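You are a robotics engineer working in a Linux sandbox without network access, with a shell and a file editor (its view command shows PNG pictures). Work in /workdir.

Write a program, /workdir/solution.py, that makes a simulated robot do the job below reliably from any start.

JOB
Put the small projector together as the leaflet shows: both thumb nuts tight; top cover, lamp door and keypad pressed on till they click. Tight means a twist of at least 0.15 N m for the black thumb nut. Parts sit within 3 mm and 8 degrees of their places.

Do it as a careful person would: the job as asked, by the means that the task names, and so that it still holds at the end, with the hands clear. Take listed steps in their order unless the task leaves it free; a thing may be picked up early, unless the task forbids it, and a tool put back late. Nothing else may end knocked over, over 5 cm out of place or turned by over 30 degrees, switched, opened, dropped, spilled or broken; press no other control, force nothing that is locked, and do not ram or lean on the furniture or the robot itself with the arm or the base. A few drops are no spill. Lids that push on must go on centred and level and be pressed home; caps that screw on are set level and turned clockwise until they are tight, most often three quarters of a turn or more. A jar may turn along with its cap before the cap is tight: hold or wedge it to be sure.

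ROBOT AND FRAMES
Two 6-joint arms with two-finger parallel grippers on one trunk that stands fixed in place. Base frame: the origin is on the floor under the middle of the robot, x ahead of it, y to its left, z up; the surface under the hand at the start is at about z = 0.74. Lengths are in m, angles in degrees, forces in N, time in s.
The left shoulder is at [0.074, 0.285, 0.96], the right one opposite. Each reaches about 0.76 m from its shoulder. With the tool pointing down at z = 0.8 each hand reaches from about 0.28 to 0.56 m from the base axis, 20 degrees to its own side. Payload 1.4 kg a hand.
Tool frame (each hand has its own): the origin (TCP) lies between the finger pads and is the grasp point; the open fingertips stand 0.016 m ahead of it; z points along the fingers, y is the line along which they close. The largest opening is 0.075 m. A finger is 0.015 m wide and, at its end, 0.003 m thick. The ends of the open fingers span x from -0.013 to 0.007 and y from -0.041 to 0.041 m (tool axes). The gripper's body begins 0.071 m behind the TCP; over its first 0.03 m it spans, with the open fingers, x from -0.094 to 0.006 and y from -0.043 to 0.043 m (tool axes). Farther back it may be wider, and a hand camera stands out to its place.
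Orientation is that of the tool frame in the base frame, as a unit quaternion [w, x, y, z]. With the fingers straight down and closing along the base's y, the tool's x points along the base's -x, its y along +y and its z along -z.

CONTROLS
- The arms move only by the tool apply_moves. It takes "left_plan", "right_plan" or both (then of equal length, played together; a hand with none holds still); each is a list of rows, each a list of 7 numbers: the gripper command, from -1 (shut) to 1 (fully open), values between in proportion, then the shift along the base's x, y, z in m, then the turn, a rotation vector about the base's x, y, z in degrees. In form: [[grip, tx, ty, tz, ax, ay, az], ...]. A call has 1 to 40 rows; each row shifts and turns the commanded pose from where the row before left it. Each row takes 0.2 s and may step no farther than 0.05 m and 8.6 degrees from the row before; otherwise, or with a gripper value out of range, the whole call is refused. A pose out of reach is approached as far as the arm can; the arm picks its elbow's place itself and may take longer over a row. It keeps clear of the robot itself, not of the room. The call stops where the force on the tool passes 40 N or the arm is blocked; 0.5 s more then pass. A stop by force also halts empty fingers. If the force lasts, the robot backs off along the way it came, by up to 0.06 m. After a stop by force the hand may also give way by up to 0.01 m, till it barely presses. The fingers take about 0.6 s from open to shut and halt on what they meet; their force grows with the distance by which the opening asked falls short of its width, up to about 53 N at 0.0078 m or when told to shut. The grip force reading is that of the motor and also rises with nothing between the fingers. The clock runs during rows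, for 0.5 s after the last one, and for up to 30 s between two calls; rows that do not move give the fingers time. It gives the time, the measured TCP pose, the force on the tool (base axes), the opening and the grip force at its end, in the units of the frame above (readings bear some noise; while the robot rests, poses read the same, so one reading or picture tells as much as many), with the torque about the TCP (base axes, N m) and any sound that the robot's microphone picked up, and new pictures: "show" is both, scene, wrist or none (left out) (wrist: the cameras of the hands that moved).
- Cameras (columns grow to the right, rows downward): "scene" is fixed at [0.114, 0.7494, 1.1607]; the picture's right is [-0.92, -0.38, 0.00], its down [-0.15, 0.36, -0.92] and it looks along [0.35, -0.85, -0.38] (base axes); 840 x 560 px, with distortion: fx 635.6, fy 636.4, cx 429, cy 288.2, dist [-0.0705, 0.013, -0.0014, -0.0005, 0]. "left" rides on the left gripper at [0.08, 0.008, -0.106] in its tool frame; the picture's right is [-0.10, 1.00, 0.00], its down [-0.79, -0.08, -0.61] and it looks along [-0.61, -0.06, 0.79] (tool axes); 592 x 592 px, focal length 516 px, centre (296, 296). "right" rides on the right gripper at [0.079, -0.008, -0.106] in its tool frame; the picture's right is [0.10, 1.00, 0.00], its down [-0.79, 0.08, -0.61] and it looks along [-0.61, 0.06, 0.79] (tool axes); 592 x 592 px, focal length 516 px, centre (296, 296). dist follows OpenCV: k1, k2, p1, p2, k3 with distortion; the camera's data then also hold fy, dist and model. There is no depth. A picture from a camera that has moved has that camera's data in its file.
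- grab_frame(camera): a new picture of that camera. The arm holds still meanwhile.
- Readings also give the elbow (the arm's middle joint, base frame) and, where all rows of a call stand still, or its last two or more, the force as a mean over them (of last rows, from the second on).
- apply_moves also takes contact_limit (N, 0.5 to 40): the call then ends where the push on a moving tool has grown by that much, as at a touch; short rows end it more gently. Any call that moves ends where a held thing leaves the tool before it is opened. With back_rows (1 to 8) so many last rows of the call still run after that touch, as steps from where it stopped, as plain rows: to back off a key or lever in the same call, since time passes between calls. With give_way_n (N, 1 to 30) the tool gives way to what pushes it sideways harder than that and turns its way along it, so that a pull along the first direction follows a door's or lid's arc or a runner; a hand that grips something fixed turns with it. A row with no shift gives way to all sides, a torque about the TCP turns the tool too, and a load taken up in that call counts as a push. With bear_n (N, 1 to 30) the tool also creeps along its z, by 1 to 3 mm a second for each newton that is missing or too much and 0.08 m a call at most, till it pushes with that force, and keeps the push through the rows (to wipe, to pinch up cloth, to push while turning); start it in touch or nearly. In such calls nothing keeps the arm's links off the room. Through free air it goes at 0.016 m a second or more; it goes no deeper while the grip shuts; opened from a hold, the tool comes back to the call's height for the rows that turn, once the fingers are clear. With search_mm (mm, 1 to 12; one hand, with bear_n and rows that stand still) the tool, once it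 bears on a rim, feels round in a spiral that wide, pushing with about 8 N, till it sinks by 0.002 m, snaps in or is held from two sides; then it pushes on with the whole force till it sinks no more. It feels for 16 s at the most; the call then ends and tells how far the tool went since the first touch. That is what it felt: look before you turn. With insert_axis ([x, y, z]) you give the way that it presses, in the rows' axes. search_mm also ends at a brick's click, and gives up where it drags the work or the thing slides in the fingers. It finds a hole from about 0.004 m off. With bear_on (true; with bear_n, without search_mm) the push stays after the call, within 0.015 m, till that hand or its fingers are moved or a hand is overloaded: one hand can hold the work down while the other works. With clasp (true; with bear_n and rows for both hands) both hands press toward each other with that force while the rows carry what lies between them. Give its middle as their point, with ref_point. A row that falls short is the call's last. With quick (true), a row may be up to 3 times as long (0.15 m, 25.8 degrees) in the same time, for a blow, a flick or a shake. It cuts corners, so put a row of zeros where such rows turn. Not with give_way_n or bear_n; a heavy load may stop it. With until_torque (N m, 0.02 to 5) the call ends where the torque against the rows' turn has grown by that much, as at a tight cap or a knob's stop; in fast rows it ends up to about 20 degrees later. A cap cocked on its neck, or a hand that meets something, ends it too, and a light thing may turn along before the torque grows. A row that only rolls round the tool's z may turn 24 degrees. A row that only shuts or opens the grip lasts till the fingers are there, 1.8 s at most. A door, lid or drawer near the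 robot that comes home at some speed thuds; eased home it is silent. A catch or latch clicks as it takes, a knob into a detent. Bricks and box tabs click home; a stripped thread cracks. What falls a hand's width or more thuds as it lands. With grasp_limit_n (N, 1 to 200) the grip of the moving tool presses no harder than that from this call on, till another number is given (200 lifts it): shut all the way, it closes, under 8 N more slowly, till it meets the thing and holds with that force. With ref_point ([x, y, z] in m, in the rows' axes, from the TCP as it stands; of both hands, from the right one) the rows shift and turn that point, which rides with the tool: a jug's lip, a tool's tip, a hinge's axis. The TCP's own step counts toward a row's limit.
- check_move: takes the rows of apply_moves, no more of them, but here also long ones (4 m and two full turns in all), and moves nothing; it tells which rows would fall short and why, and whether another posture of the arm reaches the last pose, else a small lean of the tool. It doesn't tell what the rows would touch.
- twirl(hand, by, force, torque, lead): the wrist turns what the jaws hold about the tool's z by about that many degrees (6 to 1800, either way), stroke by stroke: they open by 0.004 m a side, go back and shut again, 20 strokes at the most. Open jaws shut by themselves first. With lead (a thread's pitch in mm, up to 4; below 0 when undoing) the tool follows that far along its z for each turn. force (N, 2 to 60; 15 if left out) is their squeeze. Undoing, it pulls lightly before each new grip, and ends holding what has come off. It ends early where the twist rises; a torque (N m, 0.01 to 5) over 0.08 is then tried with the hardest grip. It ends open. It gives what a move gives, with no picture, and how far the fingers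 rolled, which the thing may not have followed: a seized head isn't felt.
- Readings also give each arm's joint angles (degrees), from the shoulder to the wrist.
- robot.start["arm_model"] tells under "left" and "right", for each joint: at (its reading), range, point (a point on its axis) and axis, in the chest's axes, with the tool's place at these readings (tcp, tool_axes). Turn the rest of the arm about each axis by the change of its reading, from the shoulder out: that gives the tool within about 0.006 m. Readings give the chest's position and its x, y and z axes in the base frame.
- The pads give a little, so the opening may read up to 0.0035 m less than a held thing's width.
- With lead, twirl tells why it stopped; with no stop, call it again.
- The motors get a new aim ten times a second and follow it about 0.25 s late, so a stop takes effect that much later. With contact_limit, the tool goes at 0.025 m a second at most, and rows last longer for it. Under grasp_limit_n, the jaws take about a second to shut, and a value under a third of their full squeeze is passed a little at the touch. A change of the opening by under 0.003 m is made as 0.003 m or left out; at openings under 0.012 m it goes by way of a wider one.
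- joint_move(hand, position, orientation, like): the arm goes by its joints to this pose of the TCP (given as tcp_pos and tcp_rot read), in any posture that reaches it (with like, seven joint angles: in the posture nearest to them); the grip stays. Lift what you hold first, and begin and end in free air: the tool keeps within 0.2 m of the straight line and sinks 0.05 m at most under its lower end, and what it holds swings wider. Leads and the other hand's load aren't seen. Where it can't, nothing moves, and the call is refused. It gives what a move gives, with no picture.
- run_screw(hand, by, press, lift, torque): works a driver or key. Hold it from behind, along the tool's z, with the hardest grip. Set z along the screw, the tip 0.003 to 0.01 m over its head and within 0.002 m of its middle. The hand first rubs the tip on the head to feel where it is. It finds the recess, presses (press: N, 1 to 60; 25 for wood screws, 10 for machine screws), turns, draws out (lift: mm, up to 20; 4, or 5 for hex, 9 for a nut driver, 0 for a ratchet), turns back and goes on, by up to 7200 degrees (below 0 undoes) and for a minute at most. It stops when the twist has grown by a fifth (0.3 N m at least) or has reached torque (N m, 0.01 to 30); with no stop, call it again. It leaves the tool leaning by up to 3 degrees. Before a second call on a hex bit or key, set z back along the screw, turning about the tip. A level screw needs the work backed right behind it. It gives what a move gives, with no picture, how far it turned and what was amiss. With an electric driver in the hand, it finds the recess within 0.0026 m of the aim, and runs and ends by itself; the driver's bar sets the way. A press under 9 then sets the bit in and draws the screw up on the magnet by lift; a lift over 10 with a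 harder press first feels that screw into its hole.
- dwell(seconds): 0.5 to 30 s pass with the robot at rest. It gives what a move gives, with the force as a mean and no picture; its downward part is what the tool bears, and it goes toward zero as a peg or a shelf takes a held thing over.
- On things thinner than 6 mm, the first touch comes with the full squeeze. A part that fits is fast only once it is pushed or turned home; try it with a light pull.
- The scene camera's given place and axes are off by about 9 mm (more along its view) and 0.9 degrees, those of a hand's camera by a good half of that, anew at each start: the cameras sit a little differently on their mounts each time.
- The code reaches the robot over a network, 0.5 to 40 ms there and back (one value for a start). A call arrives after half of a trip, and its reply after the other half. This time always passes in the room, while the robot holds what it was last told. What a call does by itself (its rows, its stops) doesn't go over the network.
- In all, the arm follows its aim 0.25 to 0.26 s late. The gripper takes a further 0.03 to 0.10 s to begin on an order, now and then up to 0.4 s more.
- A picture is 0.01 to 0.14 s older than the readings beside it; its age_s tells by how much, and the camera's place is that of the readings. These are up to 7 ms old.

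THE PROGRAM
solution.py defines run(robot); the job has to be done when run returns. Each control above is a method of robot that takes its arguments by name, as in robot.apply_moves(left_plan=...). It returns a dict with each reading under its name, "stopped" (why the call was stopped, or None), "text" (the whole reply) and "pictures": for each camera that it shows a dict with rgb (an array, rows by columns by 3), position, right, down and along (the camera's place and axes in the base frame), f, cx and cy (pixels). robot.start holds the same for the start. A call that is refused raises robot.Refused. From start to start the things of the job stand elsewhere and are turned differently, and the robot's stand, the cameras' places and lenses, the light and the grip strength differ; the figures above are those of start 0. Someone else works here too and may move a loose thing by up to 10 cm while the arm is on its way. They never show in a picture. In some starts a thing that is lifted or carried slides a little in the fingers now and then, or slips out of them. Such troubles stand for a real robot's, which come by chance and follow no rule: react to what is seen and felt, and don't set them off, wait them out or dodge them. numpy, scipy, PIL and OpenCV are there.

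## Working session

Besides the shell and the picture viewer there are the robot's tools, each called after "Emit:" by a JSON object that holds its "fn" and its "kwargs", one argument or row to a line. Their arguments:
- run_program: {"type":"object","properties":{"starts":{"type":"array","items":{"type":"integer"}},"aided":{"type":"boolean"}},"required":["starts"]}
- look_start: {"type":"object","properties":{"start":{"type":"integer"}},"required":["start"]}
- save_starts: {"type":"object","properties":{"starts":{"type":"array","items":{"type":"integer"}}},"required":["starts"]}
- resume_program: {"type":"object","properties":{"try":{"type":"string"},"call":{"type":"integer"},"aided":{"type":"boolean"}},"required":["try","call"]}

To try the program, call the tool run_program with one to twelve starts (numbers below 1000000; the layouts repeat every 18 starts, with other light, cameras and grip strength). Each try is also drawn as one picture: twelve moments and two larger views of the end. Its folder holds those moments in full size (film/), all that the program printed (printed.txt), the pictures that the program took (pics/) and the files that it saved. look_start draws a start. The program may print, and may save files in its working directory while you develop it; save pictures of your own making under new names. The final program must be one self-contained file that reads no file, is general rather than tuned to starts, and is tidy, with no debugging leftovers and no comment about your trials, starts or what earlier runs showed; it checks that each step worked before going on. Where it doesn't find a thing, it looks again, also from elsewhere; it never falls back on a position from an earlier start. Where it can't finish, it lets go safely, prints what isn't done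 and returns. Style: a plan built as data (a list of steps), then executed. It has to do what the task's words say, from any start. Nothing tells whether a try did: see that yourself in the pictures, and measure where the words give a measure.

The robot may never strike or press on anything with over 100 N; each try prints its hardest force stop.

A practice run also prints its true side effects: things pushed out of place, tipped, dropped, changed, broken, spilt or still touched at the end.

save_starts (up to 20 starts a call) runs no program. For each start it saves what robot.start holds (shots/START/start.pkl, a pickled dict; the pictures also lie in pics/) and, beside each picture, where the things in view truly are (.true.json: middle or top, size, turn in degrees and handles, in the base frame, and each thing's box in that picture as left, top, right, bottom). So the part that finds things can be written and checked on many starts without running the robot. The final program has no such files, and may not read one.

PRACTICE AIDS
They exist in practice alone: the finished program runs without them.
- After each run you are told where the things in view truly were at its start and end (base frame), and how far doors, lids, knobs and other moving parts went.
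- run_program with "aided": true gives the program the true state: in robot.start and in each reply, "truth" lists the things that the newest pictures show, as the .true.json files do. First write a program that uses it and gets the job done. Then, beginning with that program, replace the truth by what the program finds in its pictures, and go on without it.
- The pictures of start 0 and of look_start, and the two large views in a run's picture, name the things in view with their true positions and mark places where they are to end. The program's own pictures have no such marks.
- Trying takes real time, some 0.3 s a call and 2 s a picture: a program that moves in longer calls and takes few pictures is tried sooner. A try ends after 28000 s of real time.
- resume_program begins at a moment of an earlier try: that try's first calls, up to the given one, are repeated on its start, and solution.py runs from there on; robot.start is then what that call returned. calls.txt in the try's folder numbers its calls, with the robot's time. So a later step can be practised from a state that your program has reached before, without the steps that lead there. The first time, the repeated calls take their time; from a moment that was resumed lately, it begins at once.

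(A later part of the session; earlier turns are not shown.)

View /workdir/v/search0.jpg

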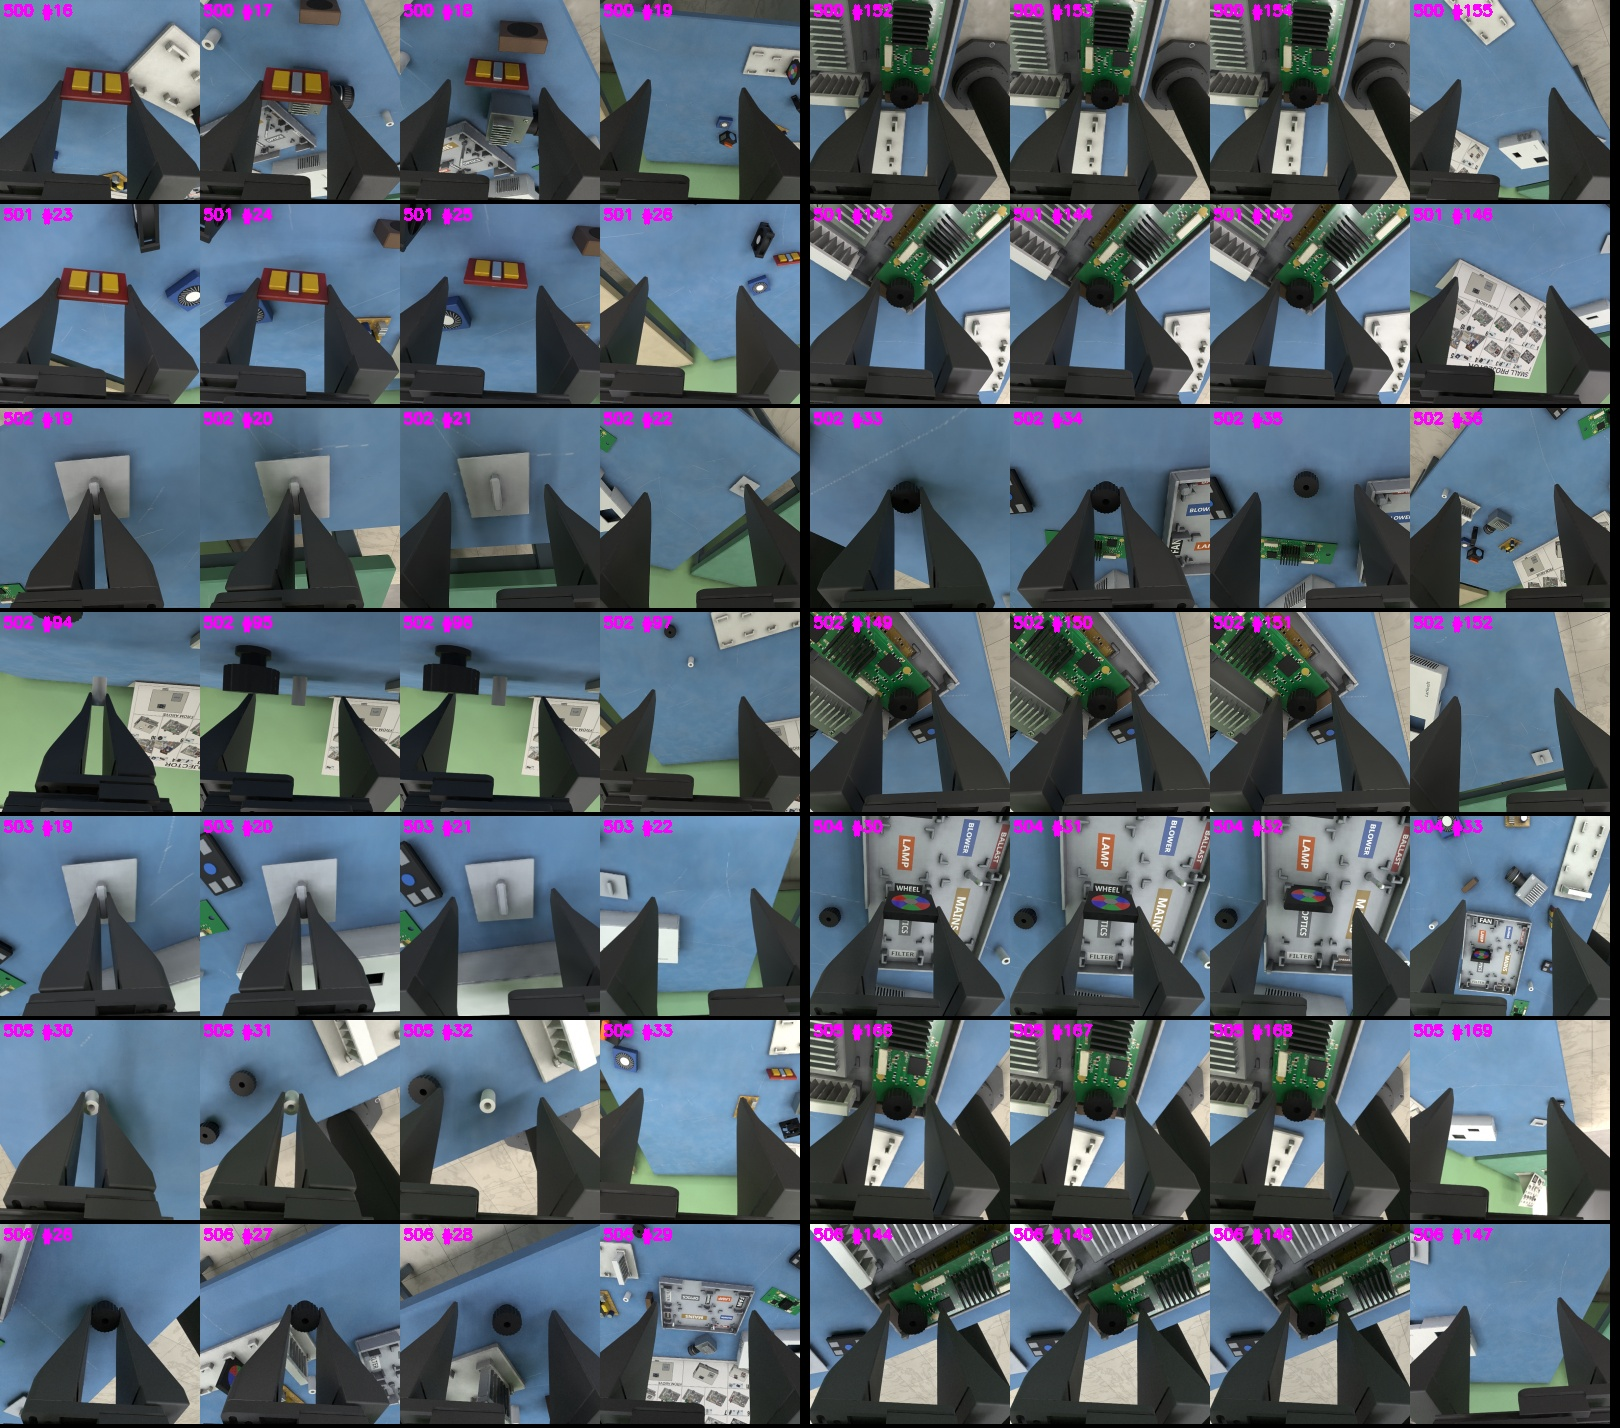

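View /workdir/v/search1.jpg

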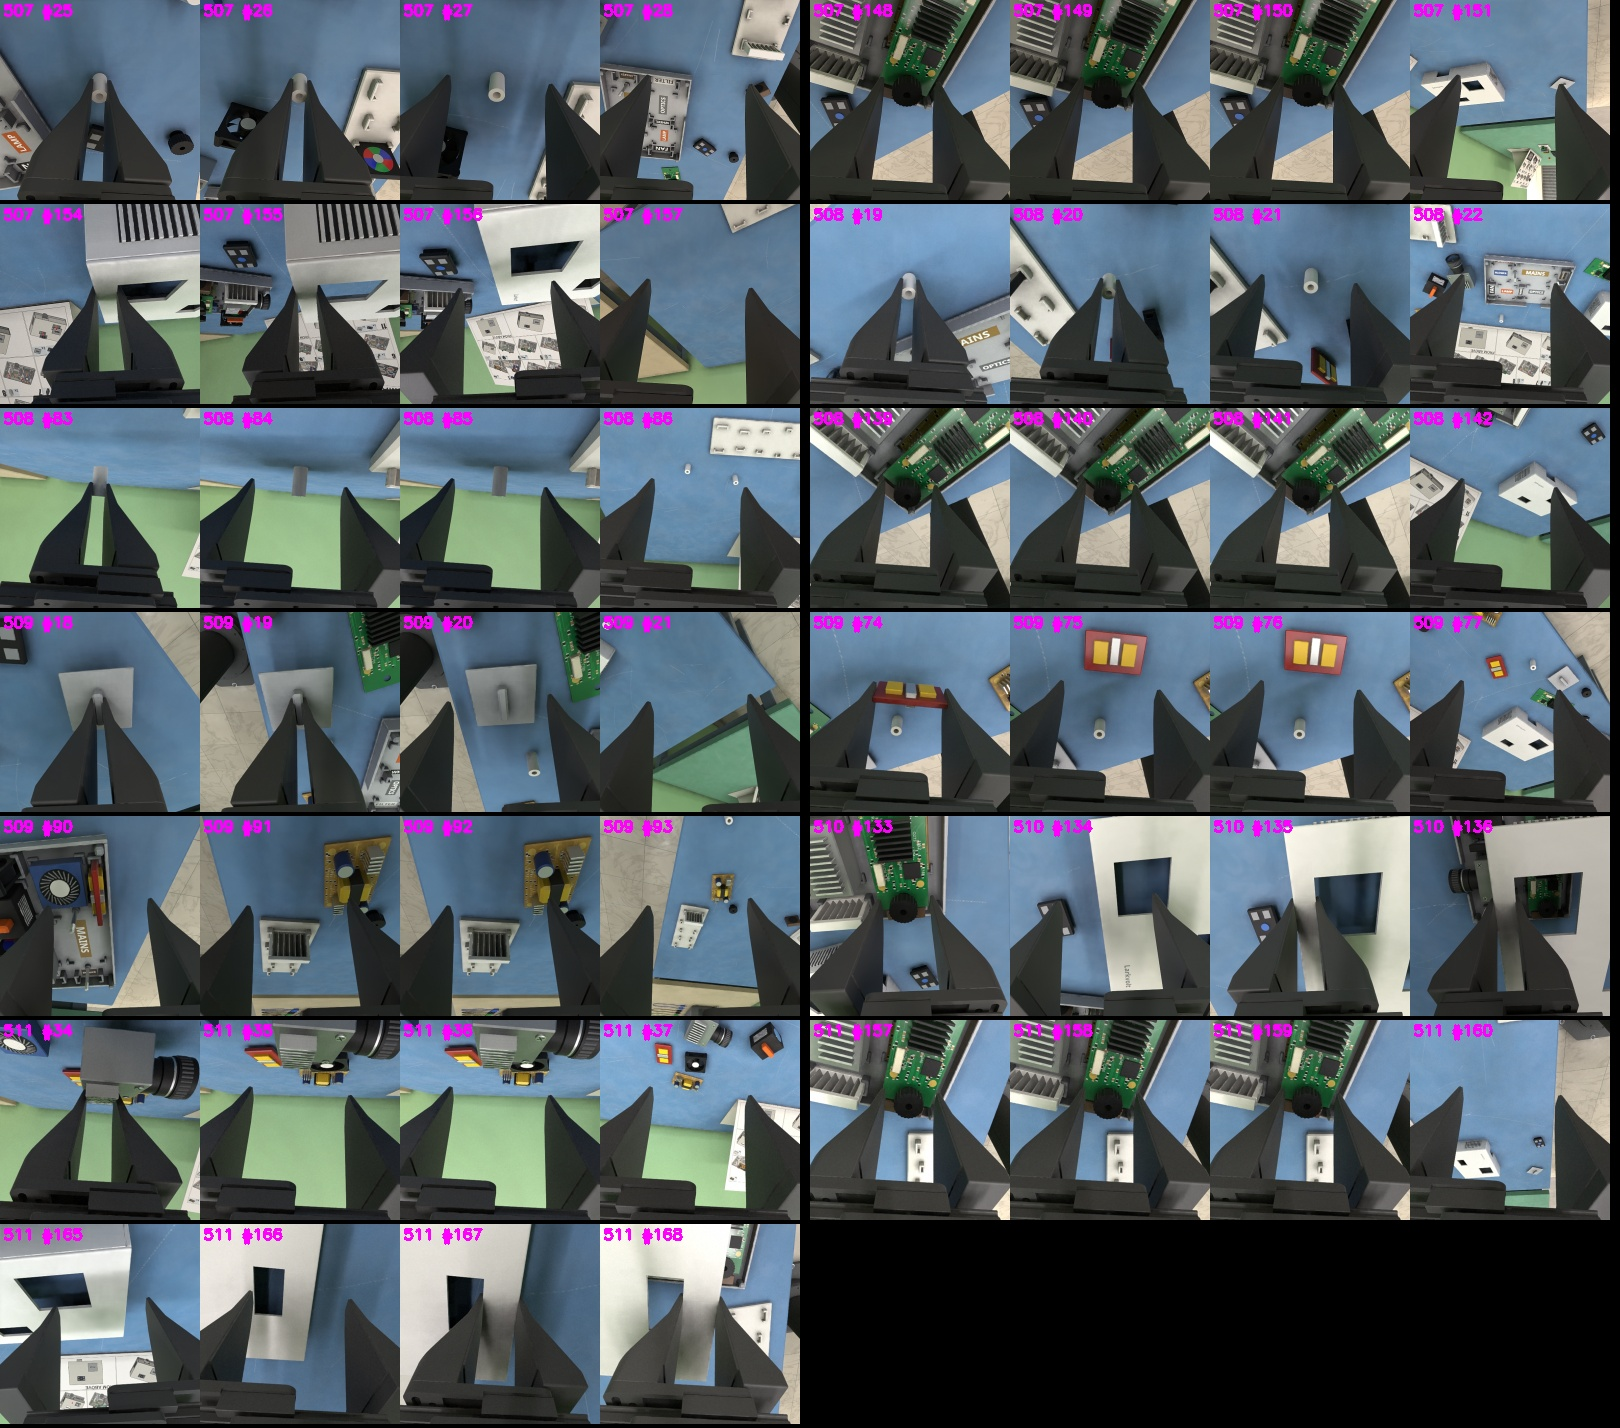

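Emit:
{"fn": "run_program", "kwargs": {
  "starts": [512,513,514,515,516,517]
}}

```text
start 512: the program ran to its end; ended at 1954 s after 1469 calls; force stops 0; side effects: none; picture: runs/044_start512/film.png
truly, at the start (base frame, m): projector bottom case middle [0.545, -0.023, 0.764], turned -90.0 degrees; optical unit middle [0.549, -0.211, 0.761], turned -160.0 degrees; colour wheel cassette middle [0.423, -0.27, 0.771], turned -2.0 degrees; lamp cartridge middle [0.546, -0.327, 0.764], turned 177.0 degrees; exhaust fan middle [0.423, -0.228, 0.773], turned 32.0 degrees; lamp blower middle [0.659, -0.194, 0.748], turned 79.0 degrees; ballast card middle [0.703, -0.417, 0.758], turned 170.0 degrees; mains board middle [0.491, -0.483, 0.752], turned -108.0 degrees; small loudspeaker middle [0.425, -0.067, 0.755], turned 136.0 degrees; pleated filter middle [0.426, -0.186, 0.769], turned -2.0 degrees; video board middle [0.446, 0.198, 0.748], turned -104.0 degrees; board spacer middle [0.444, 0.066, 0.752], turned 23.0 degrees; board spacer middle [0.41, -0.023, 0.752], turned 108.0 degrees; black thumb nut middle [0.398, 0.058, 0.749], turned 105.0 degrees; black thumb nut middle [0.38, 0.234, 0.749], turned 172.0 degrees; projector top cover middle [0.598, 0.249, 0.761], turned -88.0 degrees
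truly, at the end (base frame, m): projector bottom case middle [0.45, -0.512, 0.764], turned 103.0 degrees; optical unit middle [0.488, -0.467, 0.769], turned 103.0 degrees; colour wheel cassette middle [0.479, -0.513, 0.771], turned 13.0 degrees; lamp cartridge middle [0.493, -0.549, 0.772], turned 103.0 degrees; exhaust fan middle [0.499, -0.591, 0.773], turned -167.0 degrees; lamp blower middle [0.437, -0.582, 0.756], turned 13.0 degrees; ballast card middle [0.402, -0.584, 0.766], turned 103.0 degrees; mains board middle [0.411, -0.5, 0.76], turned 103.0 degrees; small loudspeaker middle [0.395, -0.432, 0.763], turned 13.0 degrees; pleated filter middle [0.458, -0.42, 0.769], turned -167.0 degrees; video board middle [0.397, -0.504, 0.781], turned 118.0 degrees; board spacer middle [0.4, -0.449, 0.766], turned -130.0 degrees; black thumb nut middle [0.402, -0.056, 0.749], turned -42.0 degrees; black thumb nut middle [0.38, 0.234, 0.749], turned 172.0 degrees; projector top cover middle [0.598, 0.249, 0.761], turned -88.0 degrees; lamp door middle [0.463, 0.391, 0.749], turned -99.0 degrees
Could not put on the first thumb nut: the thumb nut is not where it was. Neither this nor the 9 steps after it are done.

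start 513: the program ran to its end; ended at 1248 s after 844 calls; force stops 0; side effects: none; picture: runs/044_start513/film.png
truly, at the start (base frame, m): projector bottom case middle [0.496, -0.174, 0.764], turned 166.0 degrees; optical unit middle [0.337, -0.586, 0.761], turned 162.0 degrees; colour wheel cassette middle [0.34, -0.403, 0.771], turned -7.0 degrees; lamp cartridge middle [0.514, -0.571, 0.764], turned -162.0 degrees; exhaust fan middle [0.29, -0.223, 0.765], turned 99.0 degrees; lamp blower middle [0.302, -0.126, 0.748], turned 162.0 degrees; ballast card middle [0.408, -0.38, 0.762], turned 165.0 degrees; mains board middle [0.572, -0.369, 0.752], turned 71.0 degrees; small loudspeaker middle [0.484, -0.336, 0.755], turned -151.0 degrees; pleated filter middle [0.351, -0.319, 0.769], turned -7.0 degrees; video board middle [0.388, 0.021, 0.748], turned -86.0 degrees; board spacer middle [0.341, -0.258, 0.752], turned 69.0 degrees; board spacer middle [0.479, -0.396, 0.752], turned -62.0 degrees; black thumb nut middle [0.363, 0.129, 0.749], turned 28.0 degrees; black thumb nut middle [0.304, 0.163, 0.749], turned 15.0 degrees; projector top cover middle [0.522, 0.099, 0.761], turned -85.0 degrees
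truly, at the end (base frame, m): projector bottom case middle [0.474, -0.179, 0.764], turned 105.0 degrees; projector top cover middle [0.474, -0.179, 0.786], turned 105.0 degrees; lamp door middle [0.518, -0.215, 0.81], turned -75.0 degrees; keypad middle [0.432, -0.158, 0.807], turned -75.0 degrees; slotted module holder middle [0.341, -0.403, 0.748], turned -97.0 degrees
The projector is put together.

start 514: the program ran to its end; ended at 1356 s after 940 calls; force stops 0; side effects: none; picture: runs/044_start514/film.png
truly, at the start (base frame, m): projector bottom case middle [0.445, -0.05, 0.764], turned -90.0 degrees; optical unit middle [0.444, -0.214, 0.761], turned -88.0 degrees; colour wheel cassette middle [0.331, -0.294, 0.771], turned 0.0 degrees; lamp cartridge middle [0.568, -0.22, 0.764], turned 42.0 degrees; exhaust fan middle [0.305, -0.457, 0.765], turned -8.0 degrees; lamp blower middle [0.318, -0.109, 0.748], turned -55.0 degrees; ballast card middle [0.474, -0.324, 0.758], turned 32.0 degrees; mains board middle [0.414, -0.52, 0.752], turned 99.0 degrees; small loudspeaker middle [0.563, -0.328, 0.755], turned -65.0 degrees; pleated filter middle [0.33, -0.21, 0.769], turned 0.0 degrees; video board middle [0.579, -0.006, 0.748], turned 85.0 degrees; board spacer middle [0.387, 0.088, 0.752], turned 98.0 degrees; board spacer middle [0.369, 0.167, 0.752], turned -121.0 degrees; black thumb nut middle [0.323, 0.031, 0.749], turned 172.0 degrees; black thumb nut middle [0.347, 0.307, 0.749], turned 65.0 degrees; projector top cover middle [0.542, 0.188, 0.761], turned 85.0 degrees
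truly, at the end (base frame, m): projector bottom case middle [0.449, -0.059, 0.764], turned 90.0 degrees; projector top cover middle [0.449, -0.059, 0.786], turned 90.0 degrees; lamp door middle [0.483, -0.105, 0.81], turned 91.0 degrees; keypad middle [0.414, -0.029, 0.807], turned -89.0 degrees; slotted module holder middle [0.33, -0.294, 0.748], turned -89.0 degrees
The projector is put together.

start 515: the program ran to its end; ended at 1485 s after 1021 calls; force stops 0; side effects: none; picture: runs/044_start515/film.png
truly, at the start (base frame, m): projector bottom case middle [0.607, -0.149, 0.764], turned -160.0 degrees; optical unit middle [0.677, -0.541, 0.761], turned 29.0 degrees; colour wheel cassette middle [0.425, -0.355, 0.771], turned 0.0 degrees; lamp cartridge middle [0.578, -0.523, 0.764], turned 23.0 degrees; exhaust fan middle [0.427, -0.511, 0.765], turned -163.0 degrees; lamp blower middle [0.644, -0.431, 0.748], turned 1.0 degrees; ballast card middle [0.362, -0.457, 0.758], turned 133.0 degrees; mains board middle [0.633, -0.312, 0.752], turned 89.0 degrees; small loudspeaker middle [0.531, -0.445, 0.755], turned -14.0 degrees; pleated filter middle [0.425, -0.271, 0.769], turned 0.0 degrees; video board middle [0.382, 0.091, 0.748], turned -100.0 degrees; board spacer middle [0.371, -0.227, 0.752], turned -20.0 degrees; board spacer middle [0.386, -0.108, 0.752], turned -157.0 degrees; black thumb nut middle [0.36, 0.218, 0.749], turned -151.0 degrees; black thumb nut middle [0.445, 0.332, 0.749], turned 145.0 degrees; projector top cover middle [0.631, 0.148, 0.761], turned -6.0 degrees
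truly, at the end (base frame, m): projector bottom case middle [0.458, -0.098, 0.764], turned 105.0 degrees; projector top cover middle [0.458, -0.098, 0.786], turned 105.0 degrees; lamp door middle [0.503, -0.133, 0.81], turned -75.0 degrees; keypad middle [0.417, -0.078, 0.807], turned -75.0 degrees; slotted module holder middle [0.424, -0.355, 0.748], turned -90.0 degrees
The projector is put together.

start 516: the program ran to its end; ended at 1367 s after 935 calls; force stops 0; side effects: none; picture: runs/044_start516/film.png
truly, at the start (base frame, m): projector bottom case middle [0.522, -0.073, 0.764], turned 0.0 degrees; optical unit middle [0.48, -0.29, 0.761], turned -63.0 degrees; colour wheel cassette middle [0.359, -0.352, 0.771], turned -2.0 degrees; lamp cartridge middle [0.35, -0.202, 0.764], turned -5.0 degrees; exhaust fan middle [0.647, -0.315, 0.765], turned -43.0 degrees; lamp blower middle [0.496, -0.456, 0.748], turned -163.0 degrees; ballast card middle [0.484, -0.369, 0.758], turned -14.0 degrees; mains board middle [0.641, -0.222, 0.752], turned -109.0 degrees; small loudspeaker middle [0.377, -0.536, 0.755], turned 7.0 degrees; pleated filter middle [0.362, -0.268, 0.769], turned -2.0 degrees; video board middle [0.43, 0.088, 0.748], turned -58.0 degrees; board spacer middle [0.561, -0.183, 0.752], turned 31.0 degrees; board spacer middle [0.354, -0.079, 0.752], turned 124.0 degrees; black thumb nut middle [0.336, 0.036, 0.749], turned 159.0 degrees; black thumb nut middle [0.321, 0.115, 0.749], turned 10.0 degrees; projector top cover middle [0.593, 0.174, 0.761], turned 83.0 degrees
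truly, at the end (base frame, m): projector bottom case middle [0.418, -0.099, 0.764], turned 75.0 degrees; projector top cover middle [0.418, -0.099, 0.786], turned 74.0 degrees; lamp door middle [0.439, -0.152, 0.81], turned 75.0 degrees; slotted module holder middle [0.358, -0.352, 0.748], turned -92.0 degrees
The projector is put together.

start 517: the program ran to its end; ended at 1628 s after 1101 calls; force stops 0; side effects: none; picture: runs/044_start517/film.png
truly, at the start (base frame, m): projector bottom case middle [0.589, -0.061, 0.764], turned 92.0 degrees; optical unit middle [0.537, -0.242, 0.761], turned -51.0 degrees; colour wheel cassette middle [0.401, -0.291, 0.771], turned 3.0 degrees; lamp cartridge middle [0.693, -0.372, 0.764], turned -6.0 degrees; exhaust fan middle [0.496, -0.365, 0.765], turned 144.0 degrees; lamp blower middle [0.413, -0.487, 0.748], turned 56.0 degrees; ballast card middle [0.581, -0.422, 0.758], turned -102.0 degrees; mains board middle [0.706, -0.242, 0.752], turned 81.0 degrees; small loudspeaker middle [0.452, 0.007, 0.755], turned -104.0 degrees; pleated filter middle [0.397, -0.207, 0.769], turned 3.0 degrees; video board middle [0.47, 0.134, 0.748], turned -72.0 degrees; board spacer middle [0.378, 0.232, 0.752], turned 161.0 degrees; board spacer middle [0.378, -0.041, 0.752], turned -90.0 degrees; black thumb nut middle [0.708, -0.043, 0.749], turned 71.0 degrees; black thumb nut middle [0.529, 0.348, 0.749], turned -129.0 degrees; projector top cover middle [0.631, 0.184, 0.761], turned -102.0 degrees
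truly, at the end (base frame, m): projector bottom case middle [0.454, -0.059, 0.764], turned 90.0 degrees; projector top cover middle [0.454, -0.059, 0.786], turned 90.0 degrees; lamp door middle [0.489, -0.105, 0.81], turned -90.0 degrees; keypad middle [0.419, -0.029, 0.807], turned 90.0 degrees; slotted module holder middle [0.4, -0.291, 0.748], turned -87.0 degrees
The projector is put together.
```

```bash
cd /workdir; ls runs | tail -10; ls runs/044_start512 runs/044_start512/pics | head -150; cat runs/044_start512/printed.txt; cmp solution.py /tmp/solution_043.py && echo same
```

```text
043_start508
043_start509
043_start510
043_start511
044_start512
044_start513
044_start514
044_start515
044_start516
044_start517
runs/044_start512:
calls.txt
film
film.png
pics
printed.txt
solution.py

runs/044_start512/pics:
000_left.json
000_left.png
000_right.json
000_right.png
000_scene.json
000_scene.png
007_left.json
007_left.png
008_right.json
008_right.png
013_right.json
013_right.png
017_right.json
017_right.png
021_right.json
021_right.png
025_right.json
025_right.png
029_right.json
029_right.png
035_left.json
035_left.png
039_left.json
039_left.png
044_left.json
044_left.png
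047_left.json
047_left.png
051_left.json
051_left.png
055_left.json
055_left.png
059_left.json
059_left.png
065_right.json
065_right.png
069_right.json
069_right.png
073_right.json
073_right.png
083_right.json
083_right.png
088_right.json
088_right.png
096_right.json
096_right.png
099_right.json
099_right.png
1012_right.json
1012_right.png
1030_right.json
1030_right.png
1032_right.json
1032_right.png
1036_right.json
1036_right.png
1039_right.json
1039_right.png
103_right.json
103_right.png
1043_right.json
1043_right.png
1049_right.json
1049_right.png
1052_right.json
1052_right.png
1060_right.json
1060_right.png
1063_right.json
1063_right.png
1065_right.json
1065_right.png
106_right.json
106_right.png
1072_right.json
1072_right.png
1076_right.json
1076_right.png
1080_right.json
1080_right.png
1085_right.json
1085_right.png
1091_right.json
1091_right.png
1094_right.json
1094_right.png
1106_right.json
1106_right.png
1118_right.json
1118_right.png
1120_right.json
1120_right.png
112_right.json
112_right.png
1131_right.json
1131_right.png
1142_right.json
1142_right.png
1144_right.json
1144_right.png
1160_right.json
1160_right.png
1163_right.json
1163_right.png
1172_right.json
1172_right.png
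1175_right.json
1175_right.png
1178_right.json
1178_right.png
1182_right.json
1182_right.png
1189_right.json
1189_right.png
1191_right.json
1191_right.png
1203_right.json
1203_right.png
1215_right.json
1215_right.png
1217_right.json
1217_right.png
121_right.json
121_right.png
1221_right.json
1221_right.png
1224_right.json
1224_right.png
1227_right.json
1227_right.png
1237_right.json
1237_right.png
1249_right.json
1249_right.png
1256_right.json
1256_right.png
1259_right.json
1259_right.png
125_right.json
125_right.png
1262_right.json
Could not put on the first thumb nut: the thumb nut is not where it was. Neither this nor the 9 steps after it are done.
same
```

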